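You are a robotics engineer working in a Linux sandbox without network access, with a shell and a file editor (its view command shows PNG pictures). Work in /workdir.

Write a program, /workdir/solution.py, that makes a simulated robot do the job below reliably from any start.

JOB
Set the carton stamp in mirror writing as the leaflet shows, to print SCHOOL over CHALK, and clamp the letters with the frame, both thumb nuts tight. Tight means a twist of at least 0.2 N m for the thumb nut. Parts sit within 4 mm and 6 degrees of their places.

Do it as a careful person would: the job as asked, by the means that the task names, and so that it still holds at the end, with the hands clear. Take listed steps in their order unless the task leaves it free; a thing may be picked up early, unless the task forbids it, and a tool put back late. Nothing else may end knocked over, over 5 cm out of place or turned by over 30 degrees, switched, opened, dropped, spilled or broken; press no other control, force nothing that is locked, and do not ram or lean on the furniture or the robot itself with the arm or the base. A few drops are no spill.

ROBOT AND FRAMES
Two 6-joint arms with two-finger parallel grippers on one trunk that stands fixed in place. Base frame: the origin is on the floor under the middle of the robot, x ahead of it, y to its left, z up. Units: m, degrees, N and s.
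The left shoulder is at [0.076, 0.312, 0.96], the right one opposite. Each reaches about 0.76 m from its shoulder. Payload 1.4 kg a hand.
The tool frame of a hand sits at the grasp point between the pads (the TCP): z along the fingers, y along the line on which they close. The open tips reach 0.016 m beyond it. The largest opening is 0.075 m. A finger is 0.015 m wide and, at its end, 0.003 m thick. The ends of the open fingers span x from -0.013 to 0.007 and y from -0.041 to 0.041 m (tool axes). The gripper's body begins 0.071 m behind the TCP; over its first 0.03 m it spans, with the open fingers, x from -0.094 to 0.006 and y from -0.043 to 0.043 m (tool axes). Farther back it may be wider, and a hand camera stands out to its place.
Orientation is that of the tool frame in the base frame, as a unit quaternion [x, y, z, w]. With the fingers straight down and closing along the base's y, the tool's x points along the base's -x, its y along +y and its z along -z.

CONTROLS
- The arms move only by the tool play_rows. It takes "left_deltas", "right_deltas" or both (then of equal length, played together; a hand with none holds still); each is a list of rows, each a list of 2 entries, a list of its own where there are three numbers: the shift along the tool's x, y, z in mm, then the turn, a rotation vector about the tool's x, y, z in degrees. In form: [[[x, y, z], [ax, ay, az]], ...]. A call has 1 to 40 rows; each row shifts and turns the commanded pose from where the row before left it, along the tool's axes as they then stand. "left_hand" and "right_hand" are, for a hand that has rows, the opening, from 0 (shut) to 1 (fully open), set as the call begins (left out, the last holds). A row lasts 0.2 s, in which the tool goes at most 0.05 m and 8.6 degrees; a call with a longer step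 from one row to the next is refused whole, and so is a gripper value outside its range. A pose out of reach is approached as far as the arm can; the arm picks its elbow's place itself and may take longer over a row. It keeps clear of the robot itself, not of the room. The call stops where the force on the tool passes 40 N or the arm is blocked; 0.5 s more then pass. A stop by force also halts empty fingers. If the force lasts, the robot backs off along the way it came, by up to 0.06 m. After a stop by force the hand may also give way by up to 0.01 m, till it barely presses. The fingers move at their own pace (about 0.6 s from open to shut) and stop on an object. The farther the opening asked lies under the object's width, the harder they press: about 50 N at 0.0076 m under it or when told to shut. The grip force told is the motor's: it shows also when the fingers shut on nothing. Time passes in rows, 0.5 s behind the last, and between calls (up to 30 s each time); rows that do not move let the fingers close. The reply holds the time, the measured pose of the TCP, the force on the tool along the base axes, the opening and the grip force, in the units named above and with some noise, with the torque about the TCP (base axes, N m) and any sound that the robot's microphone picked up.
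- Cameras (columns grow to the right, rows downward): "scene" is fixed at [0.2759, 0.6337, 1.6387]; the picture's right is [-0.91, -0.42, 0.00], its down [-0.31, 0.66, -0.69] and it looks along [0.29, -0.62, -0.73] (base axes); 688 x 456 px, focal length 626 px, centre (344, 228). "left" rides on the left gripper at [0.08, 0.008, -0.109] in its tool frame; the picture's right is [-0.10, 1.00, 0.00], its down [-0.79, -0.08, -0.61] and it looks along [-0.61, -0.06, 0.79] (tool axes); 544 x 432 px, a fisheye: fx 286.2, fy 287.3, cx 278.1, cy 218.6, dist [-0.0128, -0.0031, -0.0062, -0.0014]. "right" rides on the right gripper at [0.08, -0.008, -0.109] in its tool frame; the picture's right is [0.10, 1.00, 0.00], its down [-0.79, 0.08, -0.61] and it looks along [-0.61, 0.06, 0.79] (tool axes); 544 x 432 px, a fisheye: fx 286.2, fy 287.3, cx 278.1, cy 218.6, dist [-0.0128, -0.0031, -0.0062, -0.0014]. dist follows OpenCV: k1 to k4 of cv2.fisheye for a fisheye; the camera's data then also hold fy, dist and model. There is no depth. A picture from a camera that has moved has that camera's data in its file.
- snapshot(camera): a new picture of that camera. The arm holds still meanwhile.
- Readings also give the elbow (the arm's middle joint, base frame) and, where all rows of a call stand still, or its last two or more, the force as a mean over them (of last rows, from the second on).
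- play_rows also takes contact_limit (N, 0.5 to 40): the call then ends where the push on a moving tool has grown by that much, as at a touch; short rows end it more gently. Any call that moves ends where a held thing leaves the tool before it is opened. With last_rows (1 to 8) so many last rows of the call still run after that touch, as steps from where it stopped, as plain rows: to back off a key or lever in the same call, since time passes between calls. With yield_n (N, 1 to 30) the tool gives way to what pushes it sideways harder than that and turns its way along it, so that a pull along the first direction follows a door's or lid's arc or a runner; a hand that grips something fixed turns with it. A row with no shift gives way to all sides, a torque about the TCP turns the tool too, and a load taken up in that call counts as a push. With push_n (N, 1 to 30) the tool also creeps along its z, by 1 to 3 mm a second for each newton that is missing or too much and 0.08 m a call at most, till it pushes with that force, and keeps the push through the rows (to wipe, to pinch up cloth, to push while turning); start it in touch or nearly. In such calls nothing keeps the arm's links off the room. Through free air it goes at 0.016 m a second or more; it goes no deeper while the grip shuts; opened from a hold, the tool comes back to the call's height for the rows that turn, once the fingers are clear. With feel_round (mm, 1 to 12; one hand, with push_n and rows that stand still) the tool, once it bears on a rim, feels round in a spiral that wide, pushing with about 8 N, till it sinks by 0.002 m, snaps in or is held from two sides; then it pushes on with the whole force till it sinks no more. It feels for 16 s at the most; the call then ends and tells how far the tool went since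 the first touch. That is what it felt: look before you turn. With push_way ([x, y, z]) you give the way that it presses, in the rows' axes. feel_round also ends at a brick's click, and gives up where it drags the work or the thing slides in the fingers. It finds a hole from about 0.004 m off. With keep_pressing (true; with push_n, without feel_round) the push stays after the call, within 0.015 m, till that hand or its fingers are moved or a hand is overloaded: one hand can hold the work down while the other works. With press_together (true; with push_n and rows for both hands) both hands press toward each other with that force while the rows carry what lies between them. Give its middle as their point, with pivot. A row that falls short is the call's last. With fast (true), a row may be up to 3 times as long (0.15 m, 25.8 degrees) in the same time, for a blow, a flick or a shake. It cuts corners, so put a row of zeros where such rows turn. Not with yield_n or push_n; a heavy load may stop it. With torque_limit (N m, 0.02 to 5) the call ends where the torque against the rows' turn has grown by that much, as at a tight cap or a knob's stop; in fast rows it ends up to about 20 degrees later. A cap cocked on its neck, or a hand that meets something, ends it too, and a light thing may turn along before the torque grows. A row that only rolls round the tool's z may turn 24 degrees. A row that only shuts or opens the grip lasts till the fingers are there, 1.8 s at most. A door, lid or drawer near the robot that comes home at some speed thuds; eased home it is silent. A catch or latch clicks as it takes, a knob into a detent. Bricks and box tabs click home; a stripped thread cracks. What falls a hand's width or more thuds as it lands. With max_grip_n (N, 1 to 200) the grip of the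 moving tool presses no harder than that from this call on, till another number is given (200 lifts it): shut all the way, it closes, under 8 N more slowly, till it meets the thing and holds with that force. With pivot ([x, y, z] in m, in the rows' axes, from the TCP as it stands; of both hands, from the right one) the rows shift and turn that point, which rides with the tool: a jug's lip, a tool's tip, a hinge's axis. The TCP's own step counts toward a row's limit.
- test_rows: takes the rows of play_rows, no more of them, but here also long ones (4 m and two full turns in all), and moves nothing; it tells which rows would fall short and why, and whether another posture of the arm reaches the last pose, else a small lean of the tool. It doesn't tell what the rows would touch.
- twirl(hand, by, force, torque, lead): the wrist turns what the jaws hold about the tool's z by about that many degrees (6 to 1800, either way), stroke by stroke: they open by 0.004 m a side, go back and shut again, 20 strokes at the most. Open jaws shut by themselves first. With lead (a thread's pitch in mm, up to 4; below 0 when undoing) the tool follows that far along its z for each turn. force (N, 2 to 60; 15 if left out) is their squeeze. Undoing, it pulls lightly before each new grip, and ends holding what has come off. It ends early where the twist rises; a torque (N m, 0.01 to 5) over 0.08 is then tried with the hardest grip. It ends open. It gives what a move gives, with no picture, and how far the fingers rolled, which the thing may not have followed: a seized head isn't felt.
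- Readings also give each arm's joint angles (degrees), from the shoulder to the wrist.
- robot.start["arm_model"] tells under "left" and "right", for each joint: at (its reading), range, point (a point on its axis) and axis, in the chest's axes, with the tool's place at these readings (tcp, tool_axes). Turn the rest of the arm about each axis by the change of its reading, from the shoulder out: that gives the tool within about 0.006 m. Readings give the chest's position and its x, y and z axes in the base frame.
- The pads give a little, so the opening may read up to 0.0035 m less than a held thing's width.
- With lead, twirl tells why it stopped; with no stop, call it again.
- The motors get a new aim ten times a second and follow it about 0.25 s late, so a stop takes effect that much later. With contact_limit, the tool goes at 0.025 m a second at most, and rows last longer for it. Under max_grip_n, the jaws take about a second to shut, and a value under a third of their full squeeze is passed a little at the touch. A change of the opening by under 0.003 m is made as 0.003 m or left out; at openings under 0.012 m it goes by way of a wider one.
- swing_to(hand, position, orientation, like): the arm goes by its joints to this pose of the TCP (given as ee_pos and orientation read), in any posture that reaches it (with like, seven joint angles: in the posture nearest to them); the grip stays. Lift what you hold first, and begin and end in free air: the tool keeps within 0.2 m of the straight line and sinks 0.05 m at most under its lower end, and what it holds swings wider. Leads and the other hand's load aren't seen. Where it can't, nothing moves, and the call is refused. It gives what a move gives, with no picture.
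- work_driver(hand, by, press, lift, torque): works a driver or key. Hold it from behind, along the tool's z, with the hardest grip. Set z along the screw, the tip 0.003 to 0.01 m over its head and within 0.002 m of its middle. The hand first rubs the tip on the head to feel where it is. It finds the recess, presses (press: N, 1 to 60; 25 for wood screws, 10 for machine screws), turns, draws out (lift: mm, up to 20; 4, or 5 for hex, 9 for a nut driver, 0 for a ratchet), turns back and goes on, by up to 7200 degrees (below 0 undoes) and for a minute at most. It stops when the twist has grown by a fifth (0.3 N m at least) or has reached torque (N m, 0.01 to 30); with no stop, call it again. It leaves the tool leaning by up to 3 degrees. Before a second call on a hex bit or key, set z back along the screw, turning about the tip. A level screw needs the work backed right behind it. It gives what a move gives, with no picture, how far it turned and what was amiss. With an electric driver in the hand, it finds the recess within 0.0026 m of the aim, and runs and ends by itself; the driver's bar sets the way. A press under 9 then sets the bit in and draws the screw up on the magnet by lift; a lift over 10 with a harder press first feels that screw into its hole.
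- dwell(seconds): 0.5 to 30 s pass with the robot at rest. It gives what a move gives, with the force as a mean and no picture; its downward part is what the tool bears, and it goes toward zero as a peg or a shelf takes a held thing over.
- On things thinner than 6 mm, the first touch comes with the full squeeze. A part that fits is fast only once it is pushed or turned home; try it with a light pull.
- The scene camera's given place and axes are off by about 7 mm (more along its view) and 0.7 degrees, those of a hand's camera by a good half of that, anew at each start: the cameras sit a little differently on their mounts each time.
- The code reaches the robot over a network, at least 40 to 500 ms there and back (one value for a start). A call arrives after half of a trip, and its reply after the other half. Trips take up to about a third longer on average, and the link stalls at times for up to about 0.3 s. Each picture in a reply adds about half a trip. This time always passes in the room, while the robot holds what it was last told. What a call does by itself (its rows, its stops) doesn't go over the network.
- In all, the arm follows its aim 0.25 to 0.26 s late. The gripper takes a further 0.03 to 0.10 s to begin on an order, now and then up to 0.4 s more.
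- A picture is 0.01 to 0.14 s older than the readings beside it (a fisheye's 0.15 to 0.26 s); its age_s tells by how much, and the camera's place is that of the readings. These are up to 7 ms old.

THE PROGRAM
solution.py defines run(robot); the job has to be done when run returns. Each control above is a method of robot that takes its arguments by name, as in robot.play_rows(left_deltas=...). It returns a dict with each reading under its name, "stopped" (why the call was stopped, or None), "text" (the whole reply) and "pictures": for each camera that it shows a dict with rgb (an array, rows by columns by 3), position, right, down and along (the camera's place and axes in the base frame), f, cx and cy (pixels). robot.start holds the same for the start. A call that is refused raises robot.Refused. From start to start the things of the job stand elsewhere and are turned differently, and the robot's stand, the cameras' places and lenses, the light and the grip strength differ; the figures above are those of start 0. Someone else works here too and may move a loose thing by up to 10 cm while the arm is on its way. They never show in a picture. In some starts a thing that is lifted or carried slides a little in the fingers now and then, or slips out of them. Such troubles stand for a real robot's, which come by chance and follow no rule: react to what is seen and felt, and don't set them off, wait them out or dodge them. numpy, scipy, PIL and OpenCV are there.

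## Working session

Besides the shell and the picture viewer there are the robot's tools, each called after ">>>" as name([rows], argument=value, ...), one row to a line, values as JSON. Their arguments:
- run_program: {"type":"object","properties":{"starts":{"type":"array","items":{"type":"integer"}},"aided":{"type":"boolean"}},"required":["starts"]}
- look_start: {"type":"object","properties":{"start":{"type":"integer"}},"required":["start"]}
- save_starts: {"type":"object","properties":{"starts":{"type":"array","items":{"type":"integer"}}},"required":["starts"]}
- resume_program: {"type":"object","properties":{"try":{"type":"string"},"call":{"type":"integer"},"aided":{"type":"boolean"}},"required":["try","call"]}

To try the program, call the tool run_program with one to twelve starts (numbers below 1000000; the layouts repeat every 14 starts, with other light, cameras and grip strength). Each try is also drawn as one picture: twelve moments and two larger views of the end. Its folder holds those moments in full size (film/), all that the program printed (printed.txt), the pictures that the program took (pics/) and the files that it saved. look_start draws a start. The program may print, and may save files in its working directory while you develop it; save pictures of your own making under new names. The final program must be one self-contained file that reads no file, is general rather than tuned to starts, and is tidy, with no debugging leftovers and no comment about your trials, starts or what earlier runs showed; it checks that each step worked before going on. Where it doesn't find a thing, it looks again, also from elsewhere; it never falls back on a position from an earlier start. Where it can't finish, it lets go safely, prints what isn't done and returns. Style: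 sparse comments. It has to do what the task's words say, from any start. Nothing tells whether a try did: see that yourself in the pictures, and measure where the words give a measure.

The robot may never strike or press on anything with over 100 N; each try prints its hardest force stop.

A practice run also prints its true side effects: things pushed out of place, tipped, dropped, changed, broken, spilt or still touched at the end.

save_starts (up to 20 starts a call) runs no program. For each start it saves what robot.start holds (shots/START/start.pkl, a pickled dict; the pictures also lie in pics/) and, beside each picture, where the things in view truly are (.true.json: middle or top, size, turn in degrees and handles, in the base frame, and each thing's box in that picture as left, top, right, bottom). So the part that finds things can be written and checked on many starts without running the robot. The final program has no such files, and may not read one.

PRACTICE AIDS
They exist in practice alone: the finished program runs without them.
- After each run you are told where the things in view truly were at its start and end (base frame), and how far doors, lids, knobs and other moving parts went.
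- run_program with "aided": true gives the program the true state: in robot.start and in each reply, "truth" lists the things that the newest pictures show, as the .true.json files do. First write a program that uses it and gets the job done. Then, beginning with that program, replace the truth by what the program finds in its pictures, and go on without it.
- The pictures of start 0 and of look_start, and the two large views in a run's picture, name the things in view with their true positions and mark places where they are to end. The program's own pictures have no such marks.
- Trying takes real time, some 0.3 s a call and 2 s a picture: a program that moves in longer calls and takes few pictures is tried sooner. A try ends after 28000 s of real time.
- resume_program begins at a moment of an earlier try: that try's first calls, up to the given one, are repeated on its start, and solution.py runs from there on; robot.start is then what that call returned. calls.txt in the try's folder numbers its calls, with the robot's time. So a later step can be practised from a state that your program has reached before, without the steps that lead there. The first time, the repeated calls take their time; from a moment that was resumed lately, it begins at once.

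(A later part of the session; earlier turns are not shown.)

View /workdir/tmp/a.png

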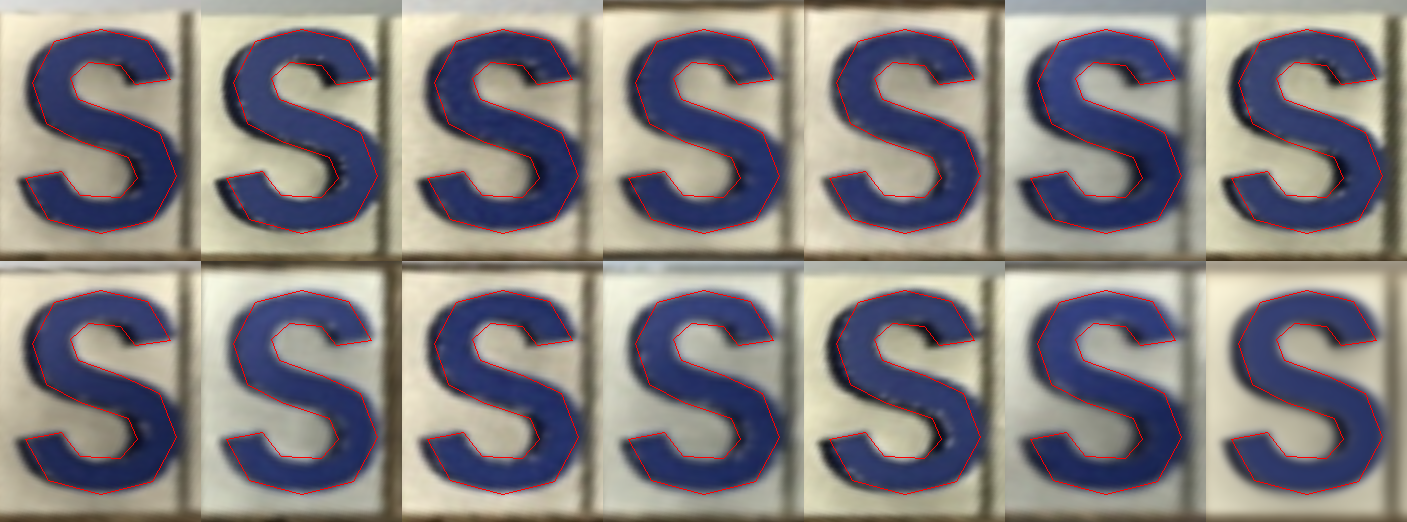

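```bash
cd /workdir && cat build.sh && wc -l src/*.py dev/*.py && cat src/a_geo.py src/b_shape.py src/c_view.py
```

```text
#!/bin/bash
cd /workdir; cat src/*.py dev/y.py dev/$1.py > solution.py; python -m py_compile solution.py
   143 src/a_geo.py
   187 src/b_shape.py
   183 src/c_view.py
    67 src/d_loc.py
   131 src/e_arm.py
   236 src/f_plan.py
   192 src/g_find.py
   249 src/h_bench.py
   141 src/i_hands.py
   237 src/j_job.py
    26 dev/an3.py
    78 dev/ba.py
    30 dev/ba0.py
    38 dev/ba1.py
    26 dev/cam.py
     6 dev/conv.py
    21 dev/d1.py
    19 dev/d2.py
    13 dev/d3.py
     9 dev/d4.py
    22 dev/e10.py
    47 dev/e11.py
    33 dev/e12.py
    15 dev/e2.py
    38 dev/e20.py
    15 dev/e21.py
    22 dev/e3.py
    32 dev/e4.py
    24 dev/e5.py
    20 dev/e6.py
    23 dev/e7.py
     9 dev/e8.py
    16 dev/e9.py
     8 dev/ed.py
    77 dev/edge.py
    34 dev/exp2.py
    24 dev/exp_common.py
    45 dev/fing.py
     6 dev/full.py
    24 dev/gl.py
    24 dev/kc.py
    55 dev/kin.py
    21 dev/lib.py
    15 dev/mkstate.py
    23 dev/p1.py
    17 dev/p2.py
    12 dev/p3.py
    10 dev/p4.py
    28 dev/q.py
    16 dev/rect.py
    18 dev/show.py
     7 dev/surv.py
     5 dev/t1.py
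    34 dev/t2.py
    21 dev/t3.py
    15 dev/top.py
    10 dev/tr.py
     8 dev/v1.py
    55 dev/x.py
    60 dev/y.py
  3020 total
"""Sets the carton stamp (SCHOOL over CHALK, mirrored), lays the frame on and tightens both thumb nuts.

Every hand-camera picture is matched against edge models of the kit. That gives the true pose of the hand,
which the soft arms do not report, and the poses of the loose parts. Metres and radians, unless a name says otherwise.
"""
import collections
import contextlib
import copy
import itertools

import cv2
import numpy as np
from scipy.spatial import ConvexHull
from scipy.spatial.transform import Rotation

MM = 1e-3
DEG = np.pi / 180
UP = np.array([0.0, 0.0, 1.0])
RNG = np.random.default_rng(0)


# ---------------------------------------------------------------- poses

def turn(axis, angle):
    c, s, T = np.cos(angle), np.sin(angle), np.eye(4)
    i, j = (axis + 1) % 3, (axis + 2) % 3
    T[i, i], T[i, j], T[j, i], T[j, j] = c, -s, s, c
    return T


def shift(x=0.0, y=0.0, z=0.0):
    T = np.eye(4)
    T[:3, 3] = x, y, z
    return T


def rigid(R, p):
    T = shift(*p)
    T[:3, :3] = R
    return T


def inverse(T):
    return rigid(T[:3, :3].T, -T[:3, :3].T @ T[:3, 3])


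def apply(T, points):
    return np.asarray(points) @ T[:3, :3].T + T[:3, 3]


def motion(twist, pivot):
    R = Rotation.from_rotvec(twist[3:]).as_matrix()
    return rigid(R, pivot - R @ pivot + twist[:3])


def nudged(T, twist):
    return motion(np.asarray(twist, float), T[:3, 3]) @ T


def twist_between(A, B):
    return np.r_[B[:3, 3] - A[:3, 3], Rotation.from_matrix(B[:3, :3] @ A[:3, :3].T).as_rotvec()]


def length(v):
    return np.linalg.norm(v, axis=-1)


def unit(v):
    return v / (length(v)[..., None] + 1e-12)


def yaw_of(T):
    return np.arctan2(T[1, 0], T[0, 0])


def tilt_of(T):
    return np.arccos(np.clip(T[2, 2], -1, 1))


DOWN = turn(1, np.pi)


def hand_pose(point, heading, pitch=0.0):
    """Fingers down at the point, leaning by pitch toward the heading; the camera trails behind."""
    return shift(*point) @ turn(2, heading) @ turn(1, -pitch) @ DOWN


# ---------------------------------------------------------------- arm kinematics

SIDES = {'left': 1.0, 'right': -1.0}
UPPER_ARM, FOREARM, FOREARM_KINK = 0.264, np.hypot(0.245, 0.06), np.arctan2(0.06, 0.245)
SHOULDER, WRIST, HAND, CRANK = 0.02, 0.074, 0.1663, 0.044
JOINT_LOW = np.array([-148, -88, 14, -88, 2, -118]) * DEG
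JOINT_HIGH = np.array([148, 118, 148, 88, 178, 118]) * DEG  # the elbow ends where the hand would meet the shoulder


def arm_base(side):
    return np.array([0.06, 0.3 * SIDES[side], 0.96])


def chain(side, q):
    """Frames of the six joints, then of the tool."""
    links = (shift(*arm_base(side)) @ turn(2, q[0]), shift(SHOULDER) @ turn(1, q[1]),
             shift(z=UPPER_ARM) @ turn(1, q[2] - np.pi / 2), shift(0.245, 0, 0.06) @ turn(1, q[3] - np.pi / 2),
             shift(z=-WRIST) @ turn(0, np.pi / 2 - q[4]), turn(2, -q[5]), shift(-CRANK, 0, -HAND) @ DOWN)
    return list(itertools.accumulate(links, np.matmul))


def jacobian(side, q):
    frames = chain(side, q)
    axes = np.array([F[:3, k] * s for F, k, s in zip(frames, (2, 1, 1, 1, 0, 2), (1, 1, 1, 1, -1, -1))])
    arms = frames[-1][:3, 3] - np.array([F[:3, 3] for F in frames[:6]])
    return np.vstack([np.cross(axes, arms).T, axes.T])


def solve_arm(side, T):
    """Joint angles for one or many tool poses, and the reach that is left."""
    x, y, z = T[..., :3, 0], T[..., :3, 1], T[..., :3, 2]
    w = T[..., :3, 3] - HAND * z - CRANK * x - arm_base(side)
    azimuth = np.arctan2(w[..., 1], w[..., 0])
    c, s = np.cos(azimuth), np.sin(azimuth)
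    pitch = np.arctan2(-(c * z[..., 0] + s * z[..., 1]), -z[..., 2])
    lean = np.arcsin(np.clip(c * z[..., 1] - s * z[..., 0], -1, 1))
    roll = np.arctan2(s * x[..., 0] - c * x[..., 1], c * y[..., 1] - s * y[..., 0])
    out = np.hypot(w[..., 0], w[..., 1]) - SHOULDER + WRIST * np.sin(pitch)
    rise = w[..., 2] + WRIST * np.cos(pitch)
    span = np.hypot(out, rise)
    bend = np.arccos(np.clip((span ** 2 - UPPER_ARM ** 2 - FOREARM ** 2) / (2 * UPPER_ARM * FOREARM), -1, 1))
    shoulder = np.arctan2(out, rise) - np.arctan2(FOREARM * np.sin(bend), UPPER_ARM + FOREARM * np.cos(bend))
    elbow = bend + FOREARM_KINK
    q = np.stack([azimuth, shoulder, elbow, pitch - shoulder - elbow + np.pi, np.pi / 2 - lean, -roll], -1)
    return q, UPPER_ARM + FOREARM - span


def reachable(side, T, spare=15 * MM, slack=4 * DEG):
    q, left = solve_arm(side, T)
    return (left > spare) & (q > JOINT_LOW + slack).all(-1) & (q < JOINT_HIGH - slack).all(-1)


def read_pose(reply, side):
    return rigid(Rotation.from_quat(reply[side + '_orientation']).as_matrix(), reply[side + '_ee_pos'])


# ---------------------------------------------------------------- shapes (drawn in mm)

# Colour contrast expected from outside to inside across an edge; PLAIN takes any.
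PLAIN, PLATE, DARK, STEEL, BOARD, LIT = range(6)
CONTRAST = unit(np.array([[0, 0, 0], [-0.6, 0, 1], [-1, -1, 0], [-0.3, 0, 1], [1, 0, -1], [1, 1, 1]], float))

TABLE_Z, BOARD_Z, REST_Z, FLOOR_Z, RIM_Z, STUD_Z = 0.740, 0.751, 0.767, 0.797, 0.8025, 0.8216
BOARD_X, BOARD_Y, STUD_Y, ROW_X = (-0.195, 0.125), 0.35, 0.1011, 0.0261


def box(x0, x1, y0, y1):
    return [(x0, y0), (x1, y0), (x1, y1), (x0, y1)]


def circle(radius, count, x=0.0, y=0.0):
    angles = np.arange(count) * 2 * np.pi / count
    return np.c_[x + radius * np.cos(angles), y + radius * np.sin(angles)]


def edges(outline, low, high, paint, step, parts='top bottom upright', crease=None, trim=0.0, along_y=False):
    """Samples on the edges of an extruded outline: point, normals of both faces, paint as outline and as crease."""
    outline = np.array(outline, float)
    ways = np.roll(outline, -1, 0) - outline
    normals = unit(np.c_[ways[:, 1], -ways[:, 0], np.zeros(len(ways))])
    rows = []
    for k, (corner, way, normal) in enumerate(zip(outline, ways, normals)):
        count = max(1, round((length(way) - 2 * trim) / step))
        for run in trim + (np.arange(count) + 0.5) / count * (length(way) - 2 * trim):
            point = corner + unit(way) * run
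            for name, level, cap in (('top', high, UP), ('bottom', low, -UP)):
                if name in parts:
                    rows.append([*point, level, *cap, *normal, paint, -1 if crease is None else crease, 0])
        if 'upright' in parts:
            count, hollow = max(1, round((high - low) / step)), np.cross(normals[k - 1], normal)[2] < 0
            for level in low + (np.arange(count) + 0.5) / count * (high - low):
                rows.append([*corner, level, *normals[k - 1], *normal, paint,
                             PLAIN if crease is not None and len(outline) < 12 else -1, hollow])
    rows = np.array(rows)
    if along_y:
        rows[:, :9] = (rows[:, :9].reshape(-1, 3) @ turn(0, np.pi / 2)[:3, :3].T).reshape(-1, 9)
    rows[:, :3] *= MM
    return rows


def solid(outline, low, high):
    return np.array([(x, y, z) for x, y in outline for z in (low, high)]) * MM


class Shape:
    """Edge samples for matching, and convex solids for occlusion and clearance."""

    def __init__(self, edge_sets, solids):
        self.edges, self.solids = np.vstack(edge_sets), solids
        self.corners = np.vstack(solids)
        faces = [np.unique(ConvexHull(s).equations.round(7), axis=0) for s in solids]
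        most = max(map(len, faces))
        self.faces = np.array([f[np.arange(most) % len(f)] for f in faces])
        self.centre = (self.corners.min(0) + self.corners.max(0)) / 2
        self.radius = length(self.corners - self.centre).max()

    def distance(self, points):
        return (points @ self.faces[..., :3].reshape(-1, 3).T + self.faces[..., 3].ravel()).reshape(
            *points.shape[:-1], *self.faces.shape[:2]).max(-1).min(-1)

    def hides(self, eye, points, inset):
        normals = self.faces[..., :3]
        outside = normals @ eye + self.faces[..., 3] + inset
        rate = np.einsum('sfk,nk->nsf', normals, points - eye) + 1e-12
        crossing = -outside / rate
        enter = np.where(rate < 0, crossing, 0).max(-1)
        leave = np.where(rate > 0, crossing, 1).min(-1)
        return (enter < np.minimum(leave, 1)).any(-1)


# Glyph outlines as printed, letter's right along x and its top along y; holes run clockwise.
GLYPHS = {
    'A': [[(-7.6, -10), (-4.1, -10), (-2.7, -5), (2.5, -5), (3.9, -10), (7.6, -10), (1.9, 10), (-2, 10)], [(-1.7, -1.7), (0, 4.7), (1.6, -1.7)]],
    'C': [[(-0.5, 10.2), (-4.3, 8.8), (-6.8, 5.3), (-7.6, 0), (-6.6, -5.4), (-4, -8.8), (0, -10.2), (4.7, -8.9), (7.4, -4.6), (4.4, -3.3),
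           (2.6, -5.9), (0, -6.5), (-2.6, -5), (-3.8, 0), (-2.7, 5), (0, 6.6), (2.6, 6), (4.3, 3.7), (7.3, 4.8), (4.4, 9.1)]],
    'E': [[(-7.5, -10), (7.5, -10), (7.5, -6.7), (-3.5, -6.7), (-3.5, -1.8), (6.3, -1.8), (6.3, 1.6), (-3.5, 1.6), (-3.5, 6.6), (7.1, 6.6),
           (7.1, 10), (-7.5, 10)]],
    'H': [[(-7.6, -10), (-3.8, -10), (-3.8, -1.7), (3.7, -1.7), (3.7, -10), (7.6, -10), (7.6, 10), (3.7, 10), (3.7, 2), (-3.8, 2), (-3.8, 10),
           (-7.6, 10)]],
    'K': [[(-7.6, -10), (-3.9, -10), (-3.9, -3.6), (-2, -1.6), (3.4, -10), (7.6, -10), (0.6, 1.3), (7, 10), (2.9, 10), (-3.9, 1.6), (-3.9, 10),
           (-7.6, 10)]],
    'L': [[(-7.8, -10.1), (7.8, -10.1), (7.8, -6.7), (-3.1, -6.7), (-3.1, 10), (-7.8, 10)]],
    'O': [circle(1, 14) * (7.8, 10.3), circle(1, 10)[::-1] * (4.3, 6.8)],
    'R': [[(-7.5, -10), (-3.9, -10), (-3.9, -2.4), (-0.3, -2.4), (3.5, -10), (7.5, -10), (3.5, -1.8), (6.2, 1), (6.8, 4.5), (5.4, 8.2), (1.5, 10),
           (-7.5, 10)], [(-3.8, 1), (-3.8, 6.7), (1.8, 6.6), (3.2, 4), (1.6, 1)]],
    'S': [[(0, 10.1), (-4.6, 8.9), (-6.8, 4.8), (-5.4, 0.7), (-2, -1.1), (2.8, -2.7), (3.7, -4.8), (2, -6.7), (-2, -6.5), (-3.9, -4.1),
           (-7.5, -4.8), (-5.2, -8.9), (0, -10.3), (5.2, -9), (7.6, -4.6), (5.9, -0.2), (2, 1.6), (-2.2, 3.1), (-3, 5.2), (-1.2, 6.8), (2, 6.5),
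           (3.5, 4.6), (7, 5.1), (4.7, 9)]]}
BLANK, NUT, FRAME, UNREAD = 'blank', 'nut', 'frame', 'tipped block'


def block_shape(glyph=None):
    """Origin under the foot; the letter's top points along x."""
    profile = [(-15.9, 0), (15.9, 0), (15.9, 5.7), (12.9, 5.7), (12.9, 25.5), (-12.9, 25.5), (-12.9, 5.7), (-15.9, 5.7)]
    parts = [edges(profile, -9.8, 9.8, PLAIN, 4, crease=PLAIN, along_y=True)]
    solids = [solid(box(-15.9, 15.9, -9.8, 9.8), 0, 5.7), solid(box(-12.9, 12.9, -9.8, 9.8), 5.7, 25.5)]
    if glyph is not None:
        parts.append(edges(box(-12.3, 12.3, -9.4, 9.4), 25.5, 29.1, PLATE, 3, 'top', crease=LIT))
        parts += [edges([(y, x) for x, y in outline][::-1], 29.1, 30.8, DARK, 2.5, 'top bottom') for outline in glyph]
        solids.append(solid(box(-12.3, 12.3, -9.4, 9.4), 25.5, 29.1))
    return Shape(parts, solids)


def nut_shape():
    """Origin under the collar."""
    return Shape([edges(circle(12.7, 24), 4.5, 15, PLAIN, 3.5, crease=PLAIN), edges(circle(8.6, 16), 0, 4.5, PLAIN, 3, 'bottom upright', crease=PLAIN),
                  edges(circle(3.1, 10)[::-1], 0, 15, LIT, 3, 'top bottom', crease=LIT)],
                 [solid(circle(12.8, 12), 4.5, 15), solid(circle(8.6, 8), 0, 4.5)])


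def frame_shape():
    half = [(-52, -72), (-20, -72), (-20, -118), (20, -118), (20, -72), (52, -72)]
    parts = [edges(half + [(-x, -y) for x, y in half], 0, 7.7, DARK, 6, 'top bottom', trim=8)]
    for s in (-1, 1):
        parts.append(edges(box(*sorted((s * 12, s * 40.1)), -61.8, 61.8)[::-1], 0, 7.7, DARK, 6, 'top bottom', trim=3))
        parts.append(edges(circle(4, 10, y=s * STUD_Y / MM)[::-1], 0, 7.7, PLAIN, 3, 'top', crease=PLAIN))
    bars = [(-52, -40.1, -72, 72), (40.1, 52, -72, 72), (-12, 12, -72, 72), (-52, 52, -72, -61.8), (-52, 52, 61.8, 72),
            (-20, 20, -118, -72), (-20, 20, 72, 118)]
    return Shape(parts, [solid(box(*bar), 0, 7.7) for bar in bars])


def station_shape():
    """The holder on its board; the origin lies on the floor under the holder's middle."""
    board, floor, rim = box(-195, 125, -350, 350), FLOOR_Z / MM, RIM_Z / MM
    parts = [edges(box(-51.6, 51.6, -69.8, 69.8), floor, rim, STEEL, 7, 'top', crease=STEEL, trim=2),
             edges(board, 740, 751, BOARD, 12, 'top', crease=LIT, trim=4)]
    solids = [solid(board, 740, 751), solid(box(-52, 52, -76, 76), 751, floor), solid(box(-20, 20, -118, 118), 751, floor),
              solid(box(-8.8, 8.8, -69.8, 69.8), floor, rim)]
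    for s in (-1, 1):
        plate, stud = box(-13.6, 13.6, *sorted((s * 88.5, s * 113.7))), circle(3, 12, y=s * STUD_Y / MM)
        parts += [edges(box(*sorted((s * 8.8, s * 43.4)), -61.5, 61.5)[::-1], floor, rim, STEEL, 6, 'top', crease=STEEL, trim=2),
                  edges(plate, floor, 802.2, STEEL, 5, 'top', crease=STEEL, trim=2), edges(stud, 804, STUD_Z / MM, PLAIN, 3, 'top upright')]
        solids += [solid(stud, 802, STUD_Z / MM), solid(plate, floor, 802.2), solid(box(*sorted((s * 43.4, s * 51.6)), -69.8, 69.8), floor, rim),
                   solid(box(-51.6, 51.6, *sorted((s * 61.5, s * 69.8))), floor, rim),
                   solid(box(-186, -84, *sorted((s * 40, s * 51))), 751, REST_Z / MM)]
    return Shape(parts, solids)


# A finger's sections from its tip up: tool z, how far it reaches along -x, its thickness.
FINGER = np.array([(16, -9, 2.2), (2, -16, 3.4), (-14, -37, 6.2), (-32, -60, 13.5), (-58, -90, 24)])
FINGER_BACK = 7
CAMERA = np.array([0.08, 0, -0.11])
# Stretches of a finger's silhouette as its camera sees it (y counts from the pad), with their numbers of samples.
FINGER_OUTLINE = [((7, 19.5, -47.1), (7, 7.4, -17.6), 12), ((7, 5.4, -10.1), (7, 2.3, 7.4), 10), ((4.5, 1.9, 14.9), (4.5, 0.9, 14.9), 5),
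                  ((-1.5, 0.6, 16.2), (-7.5, 0.6, 15.4), 5), ((-16.5, 0, 1.9), (-36.5, 2.1, -14.1), 8)]


def hand_shape(opening, hiding=True):
    """The solids only serve to hide things, and are a little oversize."""
    rows, solids = [], [solid(box(-95, 12, -68, 68), -150, -61)]
    for s, (a, b, count) in itertools.product((-1, 1), FINGER_OUTLINE):
        a, b = (np.array([x, s * (opening / MM / 2 + y), z]) * MM for x, y, z in (a, b))
        for point in a + np.outer((np.arange(count) + 0.5) / count, b - a):
            out = s * unit(np.cross(b - a, CAMERA - point))
            toward = s * np.cross(out, unit(b - a))
            rows.append([*point, *unit(out + toward), *unit(out - toward), DARK, -1, 0])
    for s, (a, b) in itertools.product((-1, 1), ((0, 2), (2, 4))):
        solids.append(np.array([(x, s * (opening / MM / 2 + y), z) for z, front, thick in FINGER[a:b + 1]
                                for x in (front - 1, FINGER_BACK + 1.5) for y in (0, thick + 1.5)]) * MM)
    return Shape([np.array(rows)], solids if hiding else solids[:1])


class Thing:
    def __init__(self, kind, pose, shape=None):
        self.kind, self.pose, self.shape = kind, pose, shape or SHAPES[kind]
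        self.match = self.evidence = self.shown = 0

    @property
    def centre(self):
        return apply(self.pose, self.shape.centre)

    @property
    def lowest(self):
        return apply(self.pose, self.shape.corners)[:, 2].min()

    def distance(self, points):
        return self.shape.distance(apply(inverse(self.pose), points))


SHAPES = {BLANK: block_shape(), UNREAD: block_shape(), NUT: nut_shape(), FRAME: frame_shape(), 'station': station_shape(), 'letter': block_shape([]),
          **{letter: block_shape(glyph) for letter, glyph in GLYPHS.items()}}


# ---------------------------------------------------------------- pictures

class View:
    BINS = 8

    def __init__(self, picture):
        self.rgb = picture['rgb']
        self.focal = np.array([picture['f'], picture.get('fy', picture['f'])])
        self.middle = np.array([picture['cx'], picture['cy']])
        self.fisheye = list(picture['dist']) if picture.get('model') == 'fisheye' else None
        u, _, v = np.linalg.svd(np.array([picture['right'], picture['down'], picture['along']]).T)
        self.pose = rigid(u @ v, picture['position'])
        self.smooth = cv2.GaussianBlur(self.rgb.astype(np.float32), (0, 0), 0.6)
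        self.hand = None
        self._gaps = None

    def bend(self, angle):
        return 1 + sum(k * angle ** (2 * n + 2) for n, k in enumerate(self.fisheye))

    def project(self, points):
        P = (points - self.pose[:3, 3]) @ self.pose[:3, :3]
        if self.fisheye is None:
            return P[..., :2] / P[..., 2:] * self.focal + self.middle
        radius = np.hypot(P[..., 0], P[..., 1]) + 1e-12
        angle = np.minimum(np.arctan2(radius, P[..., 2]), 1.4)
        return P[..., :2] * (angle * self.bend(angle) / radius)[..., None] * self.focal + self.middle

    def rays(self, pixels):
        m = (np.asarray(pixels, float) - self.middle) / self.focal
        angle = radius = length(m) + 1e-12
        for _ in range(5):
            angle = radius / self.bend(angle) if self.fisheye else np.arctan(radius)
        return np.concatenate([m * (np.sin(angle) / radius)[..., None], np.cos(angle)[..., None]], -1) @ self.pose[:3, :3].T

    def inside(self, pixels, margin=4):
        size = np.array(self.rgb.shape[1::-1])
        within = ((pixels > margin) & (pixels < size - 1 - margin)).all(-1)
        return within & (length(pixels - self.middle) < 290 - margin) if self.fisheye else within

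    def sample(self, pixels):
        flat = pixels.reshape(-1, pixels.shape[-2], 2).astype(np.float32)
        return cv2.remap(self.smooth, flat, None, cv2.INTER_CUBIC, borderMode=cv2.BORDER_REPLICATE).reshape(*pixels.shape[:-1], 3)

    def visible(self, points, things, inset=0.5 * MM):
        eye = self.pose[:3, 3]
        seen = self.inside(self.project(points))
        for thing in [*things, self.hand] if self.hand else things:
            way, centre = points - eye, thing.centre - eye
            along = np.clip(way @ centre / (way * way).sum(-1), 0, 1)
            near = seen & (length(way * along[:, None] - centre) < thing.shape.radius - inset)
            if near.any():
                back = inverse(thing.pose)
                seen[near] = ~thing.shape.hides(apply(back, eye), apply(back, points[near]), inset)
        return seen

    @property
    def gaps(self):
        """For each edge direction, the distance in pixels to the nearest such edge."""
        if self._gaps is None:
            light = cv2.GaussianBlur(np.log(self.smooth + 25), (0, 0), 0.6) * 400
            gx, gy = cv2.Sobel(light, cv2.CV_32F, 1, 0), cv2.Sobel(light, cv2.CV_32F, 0, 1)
            best = np.argmax(gx * gx + gy * gy, -1)[..., None]
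            gx, gy = np.take_along_axis(gx, best, -1)[..., 0], np.take_along_axis(gy, best, -1)[..., 0]
            self.ridges = cv2.Canny(gx.astype(np.int16), gy.astype(np.int16), 70, 140, L2gradient=True) > 0
            self.steepness = np.hypot(gx, gy)
            self.ways = np.arctan2(gy, gx) / np.pi * self.BINS
            off = [abs((self.ways - k + self.BINS / 2) % self.BINS - self.BINS / 2) for k in range(self.BINS)]
            self._gaps = np.array([cv2.distanceTransform(np.uint8(~self.ridges | (o > 1)), cv2.DIST_L2, 3) for o in off], np.float16)
        return self._gaps

    def gap_at(self, pixels, normals):
        bins = np.rint(np.arctan2(normals[..., 1], normals[..., 0]) / np.pi * self.BINS).astype(int) % self.BINS
        u, v = np.moveaxis(np.rint(pixels).astype(int), -1, 0)
        return self.gaps[bins, v.clip(0, self.rgb.shape[0] - 1), u.clip(0, self.rgb.shape[1] - 1)].astype(np.float32)


class Sight:
    """The edges of some things that a view should show."""

    def __init__(self, view, things, others=()):
        self.view = view
        rows = [thing.shape.edges for thing in things]
        self.owner = np.repeat(np.arange(len(rows)), [len(r) for r in rows])
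        points = np.vstack([apply(thing.pose, r[:, :3]) for thing, r in zip(things, rows)])
        first, second = (np.vstack([r[:, k:k + 3] @ thing.pose[:3, :3].T for thing, r in zip(things, rows)]) for k in (3, 6))
        paint, crease, hollow = np.vstack(rows)[:, 9:].T.astype(int)
        toward = unit(view.pose[:3, 3] - points)
        a, b = (first * toward).sum(-1), (second * toward).sum(-1)
        outline, fold = (a * b < 0) & (hollow == 0), (np.minimum(a, b) > 0) & (crease >= 0)
        keep = outline | fold
        keep[keep] = view.visible(points[keep], [*things, *others])
        tangents = unit(np.cross(first, second))
        outward = np.where(outline[:, None], first + second, np.cross(tangents, first))
        across = unit(np.cross(tangents, toward))
        across *= np.sign((across * outward).sum(-1))[:, None]
        self.index = np.flatnonzero(keep)
        self.points, self.tangents, self.across = points[keep], tangents[keep], across[keep]
        self.paint, self.owner = np.where(outline, paint, crease)[keep], self.owner[keep]

    def layout(self, D):
        """Pixels and outward picture normals, with the things moved by D."""
        points = apply(D, self.points)
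        pixels, ahead, beside = self.view.project(np.stack([points, points + self.tangents @ D[:3, :3].T * 1e-4,
                                                            points + self.across @ D[:3, :3].T * 1e-4]))
        normals = unit(ahead - pixels)[:, ::-1] * (1, -1)
        return pixels, normals * np.sign(((beside - pixels) * normals).sum(-1))[:, None]

    def rates(self, D, pivot, spread):
        points = apply(D, self.points)
        steps = spread[:3].T[:, None] + np.cross(spread[3:].T[:, None], points - pivot)
        return np.moveaxis(self.view.project(points + steps * 1e-3) - self.view.project(points), 0, -1) * 1e3

    def measure(self, pixels, normals, reach):
        """Offset of the picture's edge along each normal; nan where there is none."""
        steps = np.arange(-reach - 1, reach + 1.01, 0.5)
        line = pixels[:, None] + normals[:, None] * steps[:, None]
        sideways = (normals[:, ::-1] * (1, -1))[:, None]
        colours = self.view.sample(np.stack([line - sideways, line, line + sideways])).mean(0)
        change = colours[:, :-2] - colours[:, 2:]
        strength = np.where((self.paint == PLAIN)[:, None], length(change) * 0.8, np.einsum('nsk,nk->ns', change, CONTRAST[self.paint]))
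        a, b, c = strength[:, :-2], strength[:, 1:-1], strength[:, 2:]
        peaks = np.where((b >= a) & (b >= c) & (b > 2.5 + 0.02 * colours[:, 2:-2].mean(-1)), np.sqrt(abs(b)), 0)
        k = np.argmax(peaks * np.exp(-(steps[2:-2] / reach) ** 2), 1)
        a, b, c, found = (v[np.arange(len(k)), k] for v in (a, b, c, peaks))
        return np.where((found > 0) & self.view.inside(pixels), steps[k + 2] + 0.25 * (a - c) / np.minimum(a - 2 * b + c, -1e-6), np.nan)


def coarse_fit(sights, pivot, spread, count):
    """Random search on edge distances, in units of the spread."""
    parts = []
    for sight in sights:
        thin = slice(None, None, 1 + len(sight.points) // 250)
        pixels, normals = sight.layout(np.eye(4))
        parts.append((sight.view, pixels[thin], normals[thin], sight.rates(np.eye(4), pivot, spread)[thin]))
    across = np.vstack([np.einsum('nd,ndk->nk', normals, rates) for _, _, normals, rates in parts])
    power, axes = np.linalg.eigh(across.T @ across / len(across))
    best = np.zeros((1, spread.shape[1]))
    for stride, blur, number in ((1e3, 4, count), (5, 3, count // 3), (2.5, 2, count // 3), (1.2, 1.3, count // 3)):
        steps = np.minimum(1.1 if stride > 9 else 0.5, stride / 2 / np.sqrt(abs(power) + 1e-9))
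        tries = np.vstack([best, best[RNG.integers(len(best), size=number)] + RNG.normal(size=(number, len(steps))) * steps @ axes.T])
        score = sum((1 / (1 + (view.gap_at(pixels + (tries @ rates.reshape(-1, len(steps)).T).reshape(len(tries), -1, 2), normals) / blur) ** 2)).sum(1)
                    for view, pixels, normals, rates in parts) / len(across) - 0.002 * (tries ** 2).sum(1)
        best = tries[np.argsort(-score)[:15]]
    return best[0]


class Fit:
    """Moves the sighted things, within a Gaussian spread of twists about the pivot, till their edges match."""

    def __init__(self, sights, pivot, spread, search=0, reaches=(4, 3, 2, 1.5)):
        sights = [s for s in sights if len(s.points) > 3]
        size = spread.shape[1]
        u = coarse_fit(sights, pivot, spread, search) if search and sights else np.zeros(size)
        information, self.offsets = np.eye(size), np.zeros(0)
        for reach in reaches if sights else ():
            D = motion(spread @ u, pivot)
            offsets, rates = [], []
            for sight in sights:
                pixels, normals = sight.layout(D)
                offsets.append(sight.measure(pixels, normals, reach))
                rates.append(np.einsum('nd,ndk->nk', normals, sight.rates(D, pivot + spread[:3] @ u, spread)))
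            offsets, rates = np.concatenate(offsets), np.vstack(rates)
            found, step = np.isfinite(offsets), np.zeros(size)
            for scale in np.linspace(reach * 0.6, reach * 0.3, 4):
                weights = 2 / (1 + ((offsets[found] - rates[found] @ step) / scale) ** 2) ** 2
                weighted = rates[found].T * weights
                information = weighted @ rates[found] + np.eye(size)
                step = np.linalg.solve(information, weighted @ offsets[found] - u)
            u = u + step
            self.offsets = offsets - rates @ step
        self.motion = motion(spread @ u, pivot)
        self.surprise = length(u)
        self.covariance = spread @ np.linalg.inv(information) @ spread.T
        self.hits = np.exp(-(np.nan_to_num(self.offsets, nan=9) / 0.9) ** 2)
        self.match = self.hits.sum() / (len(self.hits) + 5)


def spread_of(*sizes, frame=np.eye(4)):
    """Standard deviations along and about the frame's axes, in mm and degrees."""
    sizes = np.array(sizes, float) * np.repeat([MM, DEG], 3)
    return (np.kron(np.eye(2), frame[:3, :3]) * sizes)[:, sizes > 0]
```

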